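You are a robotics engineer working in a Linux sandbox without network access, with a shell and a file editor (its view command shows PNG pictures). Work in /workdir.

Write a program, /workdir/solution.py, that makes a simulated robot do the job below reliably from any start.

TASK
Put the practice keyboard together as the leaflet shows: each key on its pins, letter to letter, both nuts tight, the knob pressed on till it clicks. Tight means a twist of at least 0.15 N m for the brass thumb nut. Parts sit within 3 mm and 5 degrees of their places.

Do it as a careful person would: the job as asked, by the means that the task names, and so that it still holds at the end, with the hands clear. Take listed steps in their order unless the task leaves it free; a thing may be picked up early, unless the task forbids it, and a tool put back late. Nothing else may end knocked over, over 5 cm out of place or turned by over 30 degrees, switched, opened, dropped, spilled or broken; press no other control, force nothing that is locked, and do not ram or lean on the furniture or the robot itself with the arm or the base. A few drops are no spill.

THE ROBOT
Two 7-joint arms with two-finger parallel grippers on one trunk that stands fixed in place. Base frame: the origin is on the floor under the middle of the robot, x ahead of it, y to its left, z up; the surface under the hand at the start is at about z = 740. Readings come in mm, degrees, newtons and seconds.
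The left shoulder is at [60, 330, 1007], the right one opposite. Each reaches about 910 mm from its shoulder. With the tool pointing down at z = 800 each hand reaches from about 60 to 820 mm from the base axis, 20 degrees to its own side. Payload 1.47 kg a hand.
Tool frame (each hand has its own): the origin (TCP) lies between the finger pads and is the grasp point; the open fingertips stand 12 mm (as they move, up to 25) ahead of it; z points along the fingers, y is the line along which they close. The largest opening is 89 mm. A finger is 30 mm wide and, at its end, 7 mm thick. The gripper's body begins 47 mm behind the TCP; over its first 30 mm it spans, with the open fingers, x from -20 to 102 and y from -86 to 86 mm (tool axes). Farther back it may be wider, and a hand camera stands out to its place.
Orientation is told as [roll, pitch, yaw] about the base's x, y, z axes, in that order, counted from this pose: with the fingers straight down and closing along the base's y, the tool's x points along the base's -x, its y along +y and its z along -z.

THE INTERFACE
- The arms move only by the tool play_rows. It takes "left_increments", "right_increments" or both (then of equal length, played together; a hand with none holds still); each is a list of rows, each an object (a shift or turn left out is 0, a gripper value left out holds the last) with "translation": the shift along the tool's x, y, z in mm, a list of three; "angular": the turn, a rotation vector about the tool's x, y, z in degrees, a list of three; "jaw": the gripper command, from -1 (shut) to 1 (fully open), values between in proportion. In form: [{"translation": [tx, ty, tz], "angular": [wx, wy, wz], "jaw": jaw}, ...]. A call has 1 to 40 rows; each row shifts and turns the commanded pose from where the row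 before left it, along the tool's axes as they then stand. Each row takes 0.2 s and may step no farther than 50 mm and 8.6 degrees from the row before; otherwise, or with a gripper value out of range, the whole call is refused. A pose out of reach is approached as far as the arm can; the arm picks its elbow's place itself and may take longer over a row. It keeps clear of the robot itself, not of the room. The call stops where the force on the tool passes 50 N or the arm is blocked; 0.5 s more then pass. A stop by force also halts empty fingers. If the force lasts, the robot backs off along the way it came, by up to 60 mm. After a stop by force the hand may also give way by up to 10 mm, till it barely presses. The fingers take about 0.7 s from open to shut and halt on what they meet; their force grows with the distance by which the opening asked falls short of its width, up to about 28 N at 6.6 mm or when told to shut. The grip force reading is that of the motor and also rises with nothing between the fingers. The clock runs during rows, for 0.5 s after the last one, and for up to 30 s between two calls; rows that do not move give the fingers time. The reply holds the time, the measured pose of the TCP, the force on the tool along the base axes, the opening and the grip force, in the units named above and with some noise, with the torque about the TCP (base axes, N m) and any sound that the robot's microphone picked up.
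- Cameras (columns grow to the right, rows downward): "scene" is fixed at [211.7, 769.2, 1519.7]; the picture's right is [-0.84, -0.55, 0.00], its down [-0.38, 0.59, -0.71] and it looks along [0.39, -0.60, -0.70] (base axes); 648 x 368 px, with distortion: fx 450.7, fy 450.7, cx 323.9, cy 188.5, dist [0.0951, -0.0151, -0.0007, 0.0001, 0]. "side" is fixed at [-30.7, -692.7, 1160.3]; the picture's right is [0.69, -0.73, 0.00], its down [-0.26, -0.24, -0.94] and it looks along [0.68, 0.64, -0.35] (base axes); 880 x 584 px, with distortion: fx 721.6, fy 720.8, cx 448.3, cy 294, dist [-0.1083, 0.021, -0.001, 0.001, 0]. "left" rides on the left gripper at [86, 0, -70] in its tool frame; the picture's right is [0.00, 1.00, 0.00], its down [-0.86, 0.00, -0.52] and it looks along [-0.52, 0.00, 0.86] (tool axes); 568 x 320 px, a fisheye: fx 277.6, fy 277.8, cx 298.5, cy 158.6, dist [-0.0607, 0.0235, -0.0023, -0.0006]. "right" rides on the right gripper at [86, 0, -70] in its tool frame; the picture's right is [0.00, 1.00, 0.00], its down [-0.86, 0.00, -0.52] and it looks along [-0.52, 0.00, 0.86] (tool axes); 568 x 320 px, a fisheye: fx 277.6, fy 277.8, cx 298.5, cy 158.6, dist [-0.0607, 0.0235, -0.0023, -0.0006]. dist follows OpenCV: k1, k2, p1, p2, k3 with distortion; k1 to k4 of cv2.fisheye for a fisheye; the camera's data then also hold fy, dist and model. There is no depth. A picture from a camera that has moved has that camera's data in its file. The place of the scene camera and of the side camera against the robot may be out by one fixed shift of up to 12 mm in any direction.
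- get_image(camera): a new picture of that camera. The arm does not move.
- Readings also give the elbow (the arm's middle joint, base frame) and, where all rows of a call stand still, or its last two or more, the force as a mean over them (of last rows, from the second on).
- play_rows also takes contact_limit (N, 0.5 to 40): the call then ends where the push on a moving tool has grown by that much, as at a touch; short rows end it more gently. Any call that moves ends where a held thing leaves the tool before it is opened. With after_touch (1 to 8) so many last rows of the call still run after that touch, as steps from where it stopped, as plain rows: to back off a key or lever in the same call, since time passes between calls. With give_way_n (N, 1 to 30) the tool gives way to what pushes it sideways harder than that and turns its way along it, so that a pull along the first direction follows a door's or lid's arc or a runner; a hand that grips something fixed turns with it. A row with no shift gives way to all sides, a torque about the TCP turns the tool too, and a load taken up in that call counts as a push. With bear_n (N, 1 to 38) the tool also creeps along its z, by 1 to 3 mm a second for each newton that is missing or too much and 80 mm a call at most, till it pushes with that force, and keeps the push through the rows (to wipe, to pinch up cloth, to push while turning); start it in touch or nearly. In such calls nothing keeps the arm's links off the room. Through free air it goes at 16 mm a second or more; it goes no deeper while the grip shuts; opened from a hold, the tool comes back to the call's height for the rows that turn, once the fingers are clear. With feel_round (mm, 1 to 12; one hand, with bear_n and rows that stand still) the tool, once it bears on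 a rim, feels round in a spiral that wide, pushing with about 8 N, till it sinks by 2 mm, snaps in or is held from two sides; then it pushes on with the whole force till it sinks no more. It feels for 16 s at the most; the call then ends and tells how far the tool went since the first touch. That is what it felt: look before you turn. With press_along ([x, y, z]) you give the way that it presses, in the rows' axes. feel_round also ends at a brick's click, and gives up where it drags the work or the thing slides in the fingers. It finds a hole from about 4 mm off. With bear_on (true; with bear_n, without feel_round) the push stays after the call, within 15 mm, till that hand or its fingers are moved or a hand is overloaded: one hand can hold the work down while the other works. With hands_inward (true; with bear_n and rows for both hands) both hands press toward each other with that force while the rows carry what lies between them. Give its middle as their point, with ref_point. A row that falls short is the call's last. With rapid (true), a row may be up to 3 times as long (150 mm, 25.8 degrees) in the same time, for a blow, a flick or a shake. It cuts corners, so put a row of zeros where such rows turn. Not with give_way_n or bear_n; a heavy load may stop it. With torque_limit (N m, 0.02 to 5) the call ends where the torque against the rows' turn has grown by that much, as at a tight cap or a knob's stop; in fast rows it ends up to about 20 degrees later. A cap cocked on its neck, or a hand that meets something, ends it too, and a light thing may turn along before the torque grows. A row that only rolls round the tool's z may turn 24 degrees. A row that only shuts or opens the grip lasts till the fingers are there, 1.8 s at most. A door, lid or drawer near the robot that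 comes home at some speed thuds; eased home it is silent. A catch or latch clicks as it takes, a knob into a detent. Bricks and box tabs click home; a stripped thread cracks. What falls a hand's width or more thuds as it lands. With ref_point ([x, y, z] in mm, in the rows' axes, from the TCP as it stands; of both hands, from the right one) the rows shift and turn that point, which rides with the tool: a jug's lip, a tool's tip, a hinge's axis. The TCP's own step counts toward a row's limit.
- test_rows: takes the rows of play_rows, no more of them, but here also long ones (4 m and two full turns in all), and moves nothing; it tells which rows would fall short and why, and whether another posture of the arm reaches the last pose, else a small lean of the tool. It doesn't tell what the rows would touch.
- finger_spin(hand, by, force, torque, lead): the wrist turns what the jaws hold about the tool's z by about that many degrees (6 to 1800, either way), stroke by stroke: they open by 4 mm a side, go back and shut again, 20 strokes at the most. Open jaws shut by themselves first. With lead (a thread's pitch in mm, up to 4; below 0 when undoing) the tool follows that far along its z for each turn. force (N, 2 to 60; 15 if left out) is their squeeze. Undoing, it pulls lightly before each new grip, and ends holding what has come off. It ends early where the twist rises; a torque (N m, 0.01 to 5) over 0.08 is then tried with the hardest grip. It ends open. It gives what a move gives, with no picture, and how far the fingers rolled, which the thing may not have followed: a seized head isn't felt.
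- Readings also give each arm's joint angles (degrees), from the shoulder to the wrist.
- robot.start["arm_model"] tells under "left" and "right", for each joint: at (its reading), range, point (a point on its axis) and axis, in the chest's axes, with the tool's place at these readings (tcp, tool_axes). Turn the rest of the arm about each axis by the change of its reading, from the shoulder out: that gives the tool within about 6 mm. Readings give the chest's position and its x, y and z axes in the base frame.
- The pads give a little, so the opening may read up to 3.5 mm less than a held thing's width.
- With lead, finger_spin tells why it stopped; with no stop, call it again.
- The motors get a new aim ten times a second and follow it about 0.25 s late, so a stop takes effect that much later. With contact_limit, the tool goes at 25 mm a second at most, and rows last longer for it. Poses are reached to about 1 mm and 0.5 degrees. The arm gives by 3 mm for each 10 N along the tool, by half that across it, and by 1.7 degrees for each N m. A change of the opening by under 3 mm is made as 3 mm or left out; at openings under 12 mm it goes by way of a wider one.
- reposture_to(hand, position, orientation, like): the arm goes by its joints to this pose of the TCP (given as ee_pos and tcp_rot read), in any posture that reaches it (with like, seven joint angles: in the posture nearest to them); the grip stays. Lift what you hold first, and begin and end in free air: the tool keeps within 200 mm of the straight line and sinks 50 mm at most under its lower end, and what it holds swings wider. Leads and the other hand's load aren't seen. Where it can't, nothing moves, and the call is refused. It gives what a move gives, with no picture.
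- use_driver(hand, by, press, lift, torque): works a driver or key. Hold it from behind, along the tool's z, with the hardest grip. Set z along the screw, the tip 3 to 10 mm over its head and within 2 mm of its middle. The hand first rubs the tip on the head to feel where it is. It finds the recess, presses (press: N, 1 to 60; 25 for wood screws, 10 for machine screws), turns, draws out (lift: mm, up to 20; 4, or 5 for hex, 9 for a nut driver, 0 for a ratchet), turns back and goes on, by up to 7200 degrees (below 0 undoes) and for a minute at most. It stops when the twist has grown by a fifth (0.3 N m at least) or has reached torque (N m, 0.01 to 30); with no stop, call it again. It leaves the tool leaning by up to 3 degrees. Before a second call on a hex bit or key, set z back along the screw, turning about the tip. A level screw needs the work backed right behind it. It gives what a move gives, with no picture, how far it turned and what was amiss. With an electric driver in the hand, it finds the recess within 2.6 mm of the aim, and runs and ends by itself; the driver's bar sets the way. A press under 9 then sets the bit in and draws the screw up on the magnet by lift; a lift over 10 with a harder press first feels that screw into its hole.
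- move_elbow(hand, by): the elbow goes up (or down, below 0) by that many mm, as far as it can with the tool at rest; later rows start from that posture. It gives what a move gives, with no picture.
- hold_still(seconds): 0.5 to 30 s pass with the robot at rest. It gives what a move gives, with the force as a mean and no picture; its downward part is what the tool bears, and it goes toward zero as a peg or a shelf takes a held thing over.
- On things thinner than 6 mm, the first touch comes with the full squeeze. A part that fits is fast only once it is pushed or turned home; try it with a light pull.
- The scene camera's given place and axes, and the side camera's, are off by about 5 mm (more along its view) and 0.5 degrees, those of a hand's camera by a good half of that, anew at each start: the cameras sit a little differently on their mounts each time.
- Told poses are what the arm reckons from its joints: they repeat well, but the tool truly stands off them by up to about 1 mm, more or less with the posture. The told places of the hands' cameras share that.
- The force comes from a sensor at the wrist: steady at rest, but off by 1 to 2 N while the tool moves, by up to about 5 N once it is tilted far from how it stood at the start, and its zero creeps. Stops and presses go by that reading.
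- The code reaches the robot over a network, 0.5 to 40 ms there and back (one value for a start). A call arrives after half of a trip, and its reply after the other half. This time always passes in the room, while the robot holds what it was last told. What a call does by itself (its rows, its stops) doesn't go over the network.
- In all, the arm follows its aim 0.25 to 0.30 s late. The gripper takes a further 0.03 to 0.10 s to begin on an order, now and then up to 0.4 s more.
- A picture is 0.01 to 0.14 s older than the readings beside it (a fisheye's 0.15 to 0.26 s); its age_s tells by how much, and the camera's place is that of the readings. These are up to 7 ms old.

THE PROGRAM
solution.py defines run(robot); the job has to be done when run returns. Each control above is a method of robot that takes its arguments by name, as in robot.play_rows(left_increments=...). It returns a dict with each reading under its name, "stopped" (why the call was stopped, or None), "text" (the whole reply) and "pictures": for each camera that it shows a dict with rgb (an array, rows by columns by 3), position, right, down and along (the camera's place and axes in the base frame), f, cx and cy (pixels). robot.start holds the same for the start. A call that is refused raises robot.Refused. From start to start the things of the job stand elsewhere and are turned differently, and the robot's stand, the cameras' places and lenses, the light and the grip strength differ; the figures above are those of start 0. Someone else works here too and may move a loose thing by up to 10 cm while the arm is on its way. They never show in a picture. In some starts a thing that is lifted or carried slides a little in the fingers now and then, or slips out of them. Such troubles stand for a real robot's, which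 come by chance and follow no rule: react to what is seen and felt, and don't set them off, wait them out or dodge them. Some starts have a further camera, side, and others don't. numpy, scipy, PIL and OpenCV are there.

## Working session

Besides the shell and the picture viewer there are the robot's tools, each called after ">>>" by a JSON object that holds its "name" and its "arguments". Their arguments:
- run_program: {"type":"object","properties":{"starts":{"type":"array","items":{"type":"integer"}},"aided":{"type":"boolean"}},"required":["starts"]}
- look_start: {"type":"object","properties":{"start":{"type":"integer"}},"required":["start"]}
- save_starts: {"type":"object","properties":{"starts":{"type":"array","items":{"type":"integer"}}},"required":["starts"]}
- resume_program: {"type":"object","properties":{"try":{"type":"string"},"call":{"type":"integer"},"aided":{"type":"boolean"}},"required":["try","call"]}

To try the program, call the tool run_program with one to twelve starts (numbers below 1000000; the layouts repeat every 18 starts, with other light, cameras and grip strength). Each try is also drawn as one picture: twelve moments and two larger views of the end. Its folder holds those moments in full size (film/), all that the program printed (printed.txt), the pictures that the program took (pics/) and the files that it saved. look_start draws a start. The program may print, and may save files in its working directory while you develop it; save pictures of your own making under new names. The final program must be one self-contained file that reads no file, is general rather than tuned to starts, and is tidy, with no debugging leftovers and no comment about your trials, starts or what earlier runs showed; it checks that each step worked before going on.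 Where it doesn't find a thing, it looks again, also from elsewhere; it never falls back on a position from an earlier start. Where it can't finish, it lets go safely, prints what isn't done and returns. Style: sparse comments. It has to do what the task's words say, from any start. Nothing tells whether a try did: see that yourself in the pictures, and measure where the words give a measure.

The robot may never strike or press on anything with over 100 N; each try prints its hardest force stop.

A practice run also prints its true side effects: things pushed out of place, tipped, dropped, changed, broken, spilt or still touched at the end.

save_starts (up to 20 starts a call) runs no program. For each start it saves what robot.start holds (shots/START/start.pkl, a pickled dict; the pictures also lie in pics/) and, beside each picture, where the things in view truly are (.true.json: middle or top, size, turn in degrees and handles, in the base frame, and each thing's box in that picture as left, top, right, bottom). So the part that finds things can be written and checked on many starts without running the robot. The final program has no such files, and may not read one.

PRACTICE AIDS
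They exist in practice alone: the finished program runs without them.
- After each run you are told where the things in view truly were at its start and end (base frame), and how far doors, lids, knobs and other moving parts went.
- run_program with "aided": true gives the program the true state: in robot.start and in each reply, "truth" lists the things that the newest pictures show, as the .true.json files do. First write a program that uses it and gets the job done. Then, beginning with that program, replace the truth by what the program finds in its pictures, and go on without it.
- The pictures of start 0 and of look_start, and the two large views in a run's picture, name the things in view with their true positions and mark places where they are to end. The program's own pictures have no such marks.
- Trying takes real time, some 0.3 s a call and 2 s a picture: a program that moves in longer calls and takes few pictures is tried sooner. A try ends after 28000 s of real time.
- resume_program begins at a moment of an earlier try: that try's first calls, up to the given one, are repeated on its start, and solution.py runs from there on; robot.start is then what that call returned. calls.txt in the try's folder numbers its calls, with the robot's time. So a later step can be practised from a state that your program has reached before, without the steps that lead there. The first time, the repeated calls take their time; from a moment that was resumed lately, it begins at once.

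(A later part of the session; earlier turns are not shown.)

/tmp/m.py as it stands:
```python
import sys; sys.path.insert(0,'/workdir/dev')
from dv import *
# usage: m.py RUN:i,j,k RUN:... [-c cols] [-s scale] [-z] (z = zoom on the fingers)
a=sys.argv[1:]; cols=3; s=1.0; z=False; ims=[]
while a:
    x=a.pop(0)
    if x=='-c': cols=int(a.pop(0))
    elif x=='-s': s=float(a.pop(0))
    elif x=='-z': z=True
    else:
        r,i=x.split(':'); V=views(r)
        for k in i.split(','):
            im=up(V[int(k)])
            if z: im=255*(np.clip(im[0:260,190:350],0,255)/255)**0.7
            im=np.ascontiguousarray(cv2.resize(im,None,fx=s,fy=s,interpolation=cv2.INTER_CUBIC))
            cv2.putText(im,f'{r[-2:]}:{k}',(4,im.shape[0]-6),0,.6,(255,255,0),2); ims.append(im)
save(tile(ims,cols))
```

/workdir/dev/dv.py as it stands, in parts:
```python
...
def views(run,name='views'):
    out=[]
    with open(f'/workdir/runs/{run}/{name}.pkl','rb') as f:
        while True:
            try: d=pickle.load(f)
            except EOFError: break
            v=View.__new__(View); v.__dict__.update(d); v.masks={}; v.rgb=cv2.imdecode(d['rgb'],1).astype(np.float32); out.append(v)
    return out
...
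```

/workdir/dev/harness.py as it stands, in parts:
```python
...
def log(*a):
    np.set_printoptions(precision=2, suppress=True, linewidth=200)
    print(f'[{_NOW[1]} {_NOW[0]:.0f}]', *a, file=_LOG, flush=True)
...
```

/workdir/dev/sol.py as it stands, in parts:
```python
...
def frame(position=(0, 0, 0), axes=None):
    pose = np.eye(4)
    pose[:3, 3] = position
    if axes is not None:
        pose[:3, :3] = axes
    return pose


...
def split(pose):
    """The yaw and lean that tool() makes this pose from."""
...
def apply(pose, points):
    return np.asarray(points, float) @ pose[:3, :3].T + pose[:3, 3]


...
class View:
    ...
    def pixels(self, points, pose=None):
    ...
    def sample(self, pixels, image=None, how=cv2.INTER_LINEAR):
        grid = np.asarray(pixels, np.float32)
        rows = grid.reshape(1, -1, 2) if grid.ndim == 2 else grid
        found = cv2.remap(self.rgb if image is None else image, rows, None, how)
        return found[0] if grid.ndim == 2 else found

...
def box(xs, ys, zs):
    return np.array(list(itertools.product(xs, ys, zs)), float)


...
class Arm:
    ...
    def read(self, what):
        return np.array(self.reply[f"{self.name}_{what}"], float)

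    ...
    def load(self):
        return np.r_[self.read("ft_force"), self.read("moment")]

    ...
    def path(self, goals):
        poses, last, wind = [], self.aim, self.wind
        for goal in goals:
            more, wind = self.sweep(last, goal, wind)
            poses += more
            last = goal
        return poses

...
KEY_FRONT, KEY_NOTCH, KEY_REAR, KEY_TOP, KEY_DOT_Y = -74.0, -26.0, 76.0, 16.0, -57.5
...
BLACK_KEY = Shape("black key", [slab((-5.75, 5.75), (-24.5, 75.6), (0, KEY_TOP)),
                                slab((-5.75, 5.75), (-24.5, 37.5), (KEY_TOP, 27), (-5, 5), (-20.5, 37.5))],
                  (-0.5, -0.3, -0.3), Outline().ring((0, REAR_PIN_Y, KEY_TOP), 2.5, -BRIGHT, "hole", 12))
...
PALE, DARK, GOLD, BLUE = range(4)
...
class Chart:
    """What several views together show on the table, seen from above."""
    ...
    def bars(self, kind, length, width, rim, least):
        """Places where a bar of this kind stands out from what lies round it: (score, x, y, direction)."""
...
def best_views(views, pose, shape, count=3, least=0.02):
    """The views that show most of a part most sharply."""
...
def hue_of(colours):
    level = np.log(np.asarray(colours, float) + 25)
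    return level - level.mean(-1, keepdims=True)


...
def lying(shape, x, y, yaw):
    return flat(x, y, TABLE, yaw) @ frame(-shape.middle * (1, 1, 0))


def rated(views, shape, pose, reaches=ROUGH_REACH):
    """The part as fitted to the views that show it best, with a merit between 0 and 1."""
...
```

View /tmp/a.png

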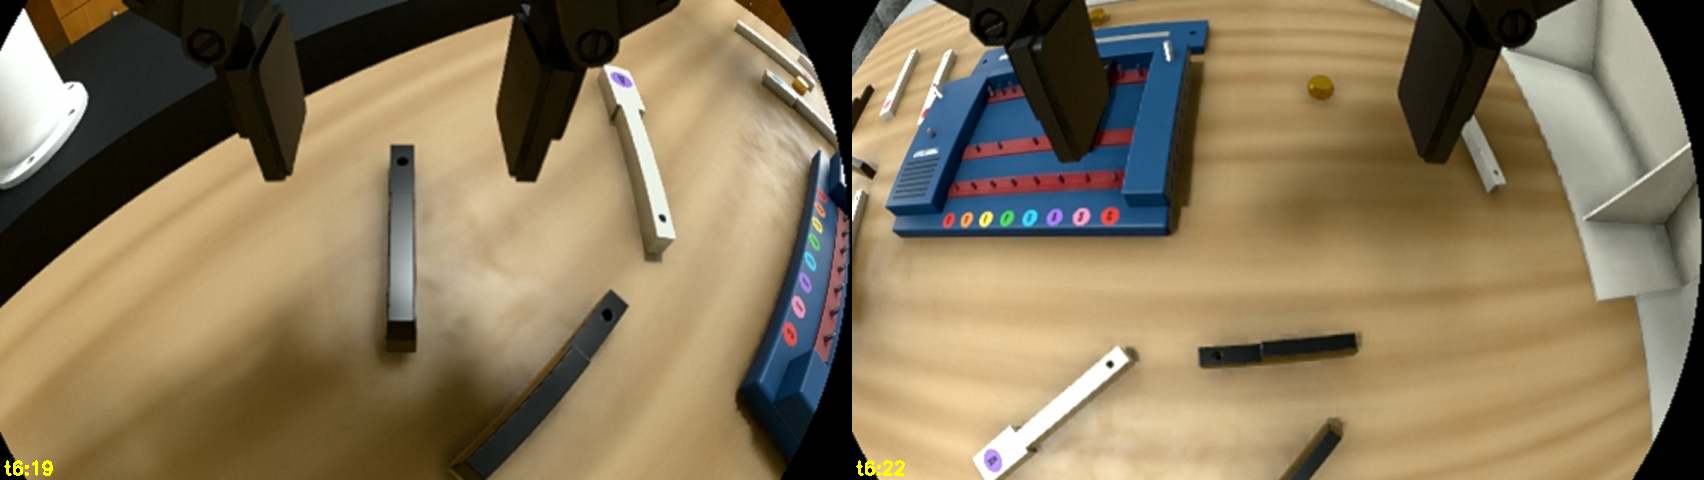

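```bash
cd /workdir/dev; sed -n 90,95p ../runs/012_start10/mycalls.txt | cut -c1-700; grep "plan" ../runs/012_start10/log.txt; grep "seated black" ../runs/012_start8/log.txt; python3 t_find.py 012_start11 2>&1 | cut -c1-300; grep "^\[50.*parts" ../runs/012_start11/log.txt
```

```text
90 139.4 hold_still {'seconds': 0.5}  
91 139.4 get_image {'camera': 'right'}  taken
92 143.1 play_rows {'right_increments': 14} [320.0, -339.6, 1089.7] [0.0, 0.2, -27.9] [0.3, 0.3, -0.6] [-0.06, 0.04, -0.01] 79.6 0.0 [18.5, -43.7, -12.9, 131.9, -8.7, 91.2, -143.1] [-93.0, -394.0, 1254.0] 
93 147.0 play_rows {'left_increments': 18} [380.7, -249.7, 858.1] [0.1, 0.3, 14.3] [1.3, 0.2, 0.5] [-0.03, 0.17, -0.02] 60.0 0.0 [74.0, 46.5, -20.7, 69.6, 16.6, 66.8, -113.0] [146.0, 98.0, 1173.0] left hand out of reach, approached as far as the arm can: row 16 (row 16: the arm would meet the other arm; short by 8.0 mm and 0.0 degrees)
94 148.0 hold_still {'seconds': 0.5}  
95 149.4 play_rows {'left_increments': 5} [380.1, -249.3, 858.0] [0.0, 0.4, 14.2] [0.3, 0.1, 0.2] [-0.01, 0.05, -0.02] 88.8 0.0 [74.2, 46.3, -20.9, 70.1, 16.7, 66.5, -113.2] [145.0, 99.0, 1174.0] left hand out of reach, approached as far as the arm can: row 1 (row 1: the arm would meet the other arm; short by 11.0 mm and 2.0 degrees)
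[50 66] plan black key [ 608.75 -364.56  753.25] right 16 27.5
[70 104] plan black key [417.86 -20.58 753.18] right 19 27.5
[91 139] plan black key [ 394.39 -292.52  753.14] left 41 27.5
[68 99] seated black [0.27 0.28 0.29] -0.45256606483076633
[96 143] seated black [0.28 0.31 0.32] -0.2277131408231996
[127 183] seated black [0.26 0.27 0.32] -0.1781801221075756
[159 234] seated black [0.32 0.33 0.36] -0.19536187425344798
[191 283] seated black [0.25 0.27 0.27] -0.0060161472350031
012_start11 | 19.5 | MISS black piano key [351.0, 220.0, 753.0] | black key d4.2 a-0.3 m0.58 | MISS black piano key [727.0, -181.0, 753.0] | knob [700. 406.] m0.92
   round ['0.81/0.92', '0.89/0.76', '0.84/0.59']
[50 64] parts 12 black key[365. -61.]1.05 black key[627. 467.]1.03 black key[ 464. -240.]1.02 black key[352. 220.]1.01 G[477. 386.]0.99 E[510. 551.]0.99 high C[679. 289.]0.99 D[ 402. -108.]0.98 A[ 576. -125.]0.98 F[ 732. -248.]0.97 knob[700. 406.]0.93 B[807. 503.]0.91 top panel[734.  76.]0.91 low C[688. 353.]0.90 nut[412.   2.]0.85 nut[ 572. -293.]0.81 MISSING black key
```

View /tmp/a.png

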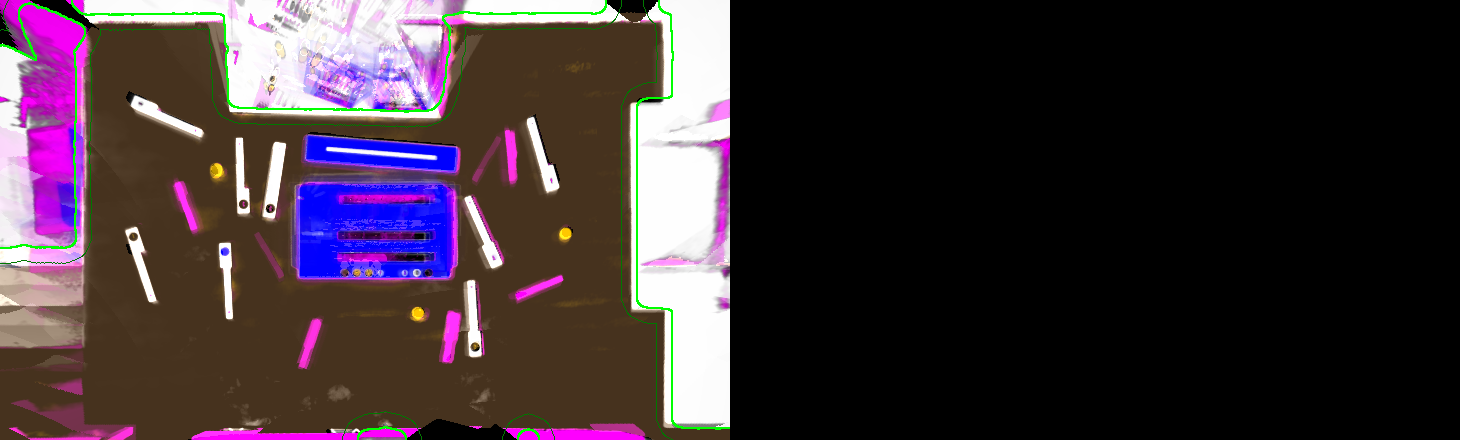

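```bash
cd /workdir/dev; cat > /tmp/z.py <<'E'
import sys,re,gzip; sys.path.insert(0,'/workdir/dev')
from dv import *
V=views('012_start11','survey')[:12]
ch=Chart(V)
for i,(s,x,y,h) in enumerate(ch.bars(DARK,98,10,16,0.3)):
    print(i,round(s,2),x,y,h,[round(rated(V,BLACK_KEY,lying(BLACK_KEY,x,y,h+w)@frame((0,a,0))).merit,2) for w in (-90,90) for a in (-6,6)])
print([ (i) for i,v in enumerate(V) if v in best_views(V,lying(BLACK_KEY,727,-181,95),BLACK_KEY)])
for run in ['012_start%d'%i for i in (4,5,6,8,9,11,12)]+['011_start2']:
    L=open(f'/workdir/runs/{run}/log.txt').read().split('\n'); V=views(run); out=[]
    for a,b,c in zip(L,L[2:],L[3:]):
        if 'seated black' in b and ' view ' in a:
            v=V[int(a.split()[3])]; n=int(a.split()[0][1:])
            st=pickle.load(gzip.open(f'/workdir/runs/{run}/state_{n}.pkl')); seat=st['parts'][1][-1]['pose']
            top=np.vstack([box((-2.5,2.5),np.linspace(-18,34,10),(27,)),box((-3,3),(56,72),(KEY_TOP,))])
            hue=lambda p:hue_of(v.sample(v.pixels(apply(seat,p))))
            fl=np.median(hue(box((-8,0,8),(-68,-36),(-2,))),0); fe=np.median(hue(box((-8,0,8),(-57,-47),(0,))),0)
            mid=lambda h:np.minimum(np.linalg.norm(h-fl,axis=1),np.linalg.norm(h-fe,axis=1))/np.linalg.norm(fl-fe)
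            out.append(f"{np.percentile(mid(hue(top)),20):.2f}/{np.percentile(mid(hue(top+(13,0,0))),50):.2f}")
    print(run,*out)
E
python3 /tmp/z.py; python3 /tmp/m.py -c 2 -s 1.5 012_start11:12,13
```

```text
0 0.99 366.0 -62.0 169.8979591836735 [np.float64(1.05), np.float64(1.04), np.float64(0.5), np.float64(0.36)]
1 0.98 352.0 220.0 160.71428571428572 [np.float64(1.01), np.float64(1.01), np.float64(0.52), np.float64(0.52)]
2 0.93 464.0 -240.0 114.79591836734696 [np.float64(0.37), np.float64(0.39), np.float64(1.02), np.float64(0.53)]
3 0.91 726.0 -184.0 0.0 [np.float64(0.24), np.float64(0.22), np.float64(0.35), np.float64(0.21)]
4 0.9 624.0 466.0 18.367346938775512 [np.float64(0.61), np.float64(0.61), np.float64(0.93), np.float64(1.03)]
5 0.57 166.0 622.0 101.02040816326532 [np.float64(0.14), np.float64(0.2), np.float64(0.15), np.float64(0.16)]
6 0.51 164.0 684.0 91.83673469387756 [np.float64(0.21), np.float64(0.18), np.float64(0.14), np.float64(0.22)]
7 0.5 946.0 680.0 9.183673469387756 [0.0, 0.0, 0.0, 0.0]
8 0.48 908.0 -54.0 0.0 [np.float64(0.29), np.float64(0.23), np.float64(0.31), np.float64(0.36)]
9 0.46 174.0 584.0 110.20408163265307 [np.float64(0.14), np.float64(0.21), np.float64(0.24), np.float64(0.23)]
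10 0.44 864.0 -34.0 22.95918367346939 [np.float64(0.06), np.float64(0.1), np.float64(0.14), np.float64(0.06)]
11 0.44 608.0 -70.0 0.0 [np.float64(0.13), np.float64(0.3), np.float64(0.31), np.float64(0.28)]
12 0.44 554.0 -70.0 0.0 [np.float64(0.04), np.float64(0.22), np.float64(0.26), np.float64(0.16)]
13 0.39 832.0 686.0 169.8979591836735 [np.float64(0.21), np.float64(0.21), np.float64(0.38), np.float64(0.19)]
14 0.39 504.0 726.0 96.42857142857144 [np.float64(0.23), np.float64(0.28), np.float64(0.24), np.float64(0.15)]
15 0.38 858.0 686.0 9.183673469387756 [np.float64(0.26), np.float64(0.49), np.float64(0.19), np.float64(0.17)]
16 0.36 906.0 680.0 165.3061224489796 [0.0, 0.0, 0.0, 0.0]
17 0.36 874.0 684.0 174.48979591836735 [np.float64(0.64), np.float64(0.48), np.float64(0.51), np.float64(0.57)]
18 0.34 954.0 -62.0 160.71428571428572 [np.float64(0.15), np.float64(0.31), np.float64(0.26), np.float64(0.48)]
19 0.34 162.0 752.0 82.6530612244898 [np.float64(0.15), np.float64(0.3), np.float64(0.23), np.float64(0.19)]
20 0.32 168.0 774.0 73.46938775510205 [np.float64(0.18), np.float64(0.54), np.float64(0.2), np.float64(0.22)]
21 0.3 820.0 38.0 91.83673469387756 [np.float64(0.27), np.float64(0.23), np.float64(0.22), np.float64(0.33)]
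[8, 9, 10]
012_start4 0.36/0.10 0.35/0.19 0.36/0.11 0.36/0.19 0.40/0.27
012_start5 0.40/0.07 0.38/0.22 0.40/0.24 0.39/0.14 0.38/0.18
012_start6 0.46/0.10 0.46/0.14 0.46/0.35 0.46/0.35 0.45/0.21
012_start8 0.25/0.08 0.25/0.07 0.25/0.15 0.30/0.23 0.26/0.16
012_start9 0.44/0.12 0.44/0.13 0.42/0.22 0.42/0.25 0.49/0.37
012_start11 0.39/0.08 0.41/0.13 0.39/0.12 0.38/0.14
012_start12 0.38/0.13 0.40/0.32 0.41/0.18 0.41/0.21 0.40/0.35
011_start2 0.26/0.10 0.26/0.17 0.29/0.04 0.28/0.16 0.29/0.21
```

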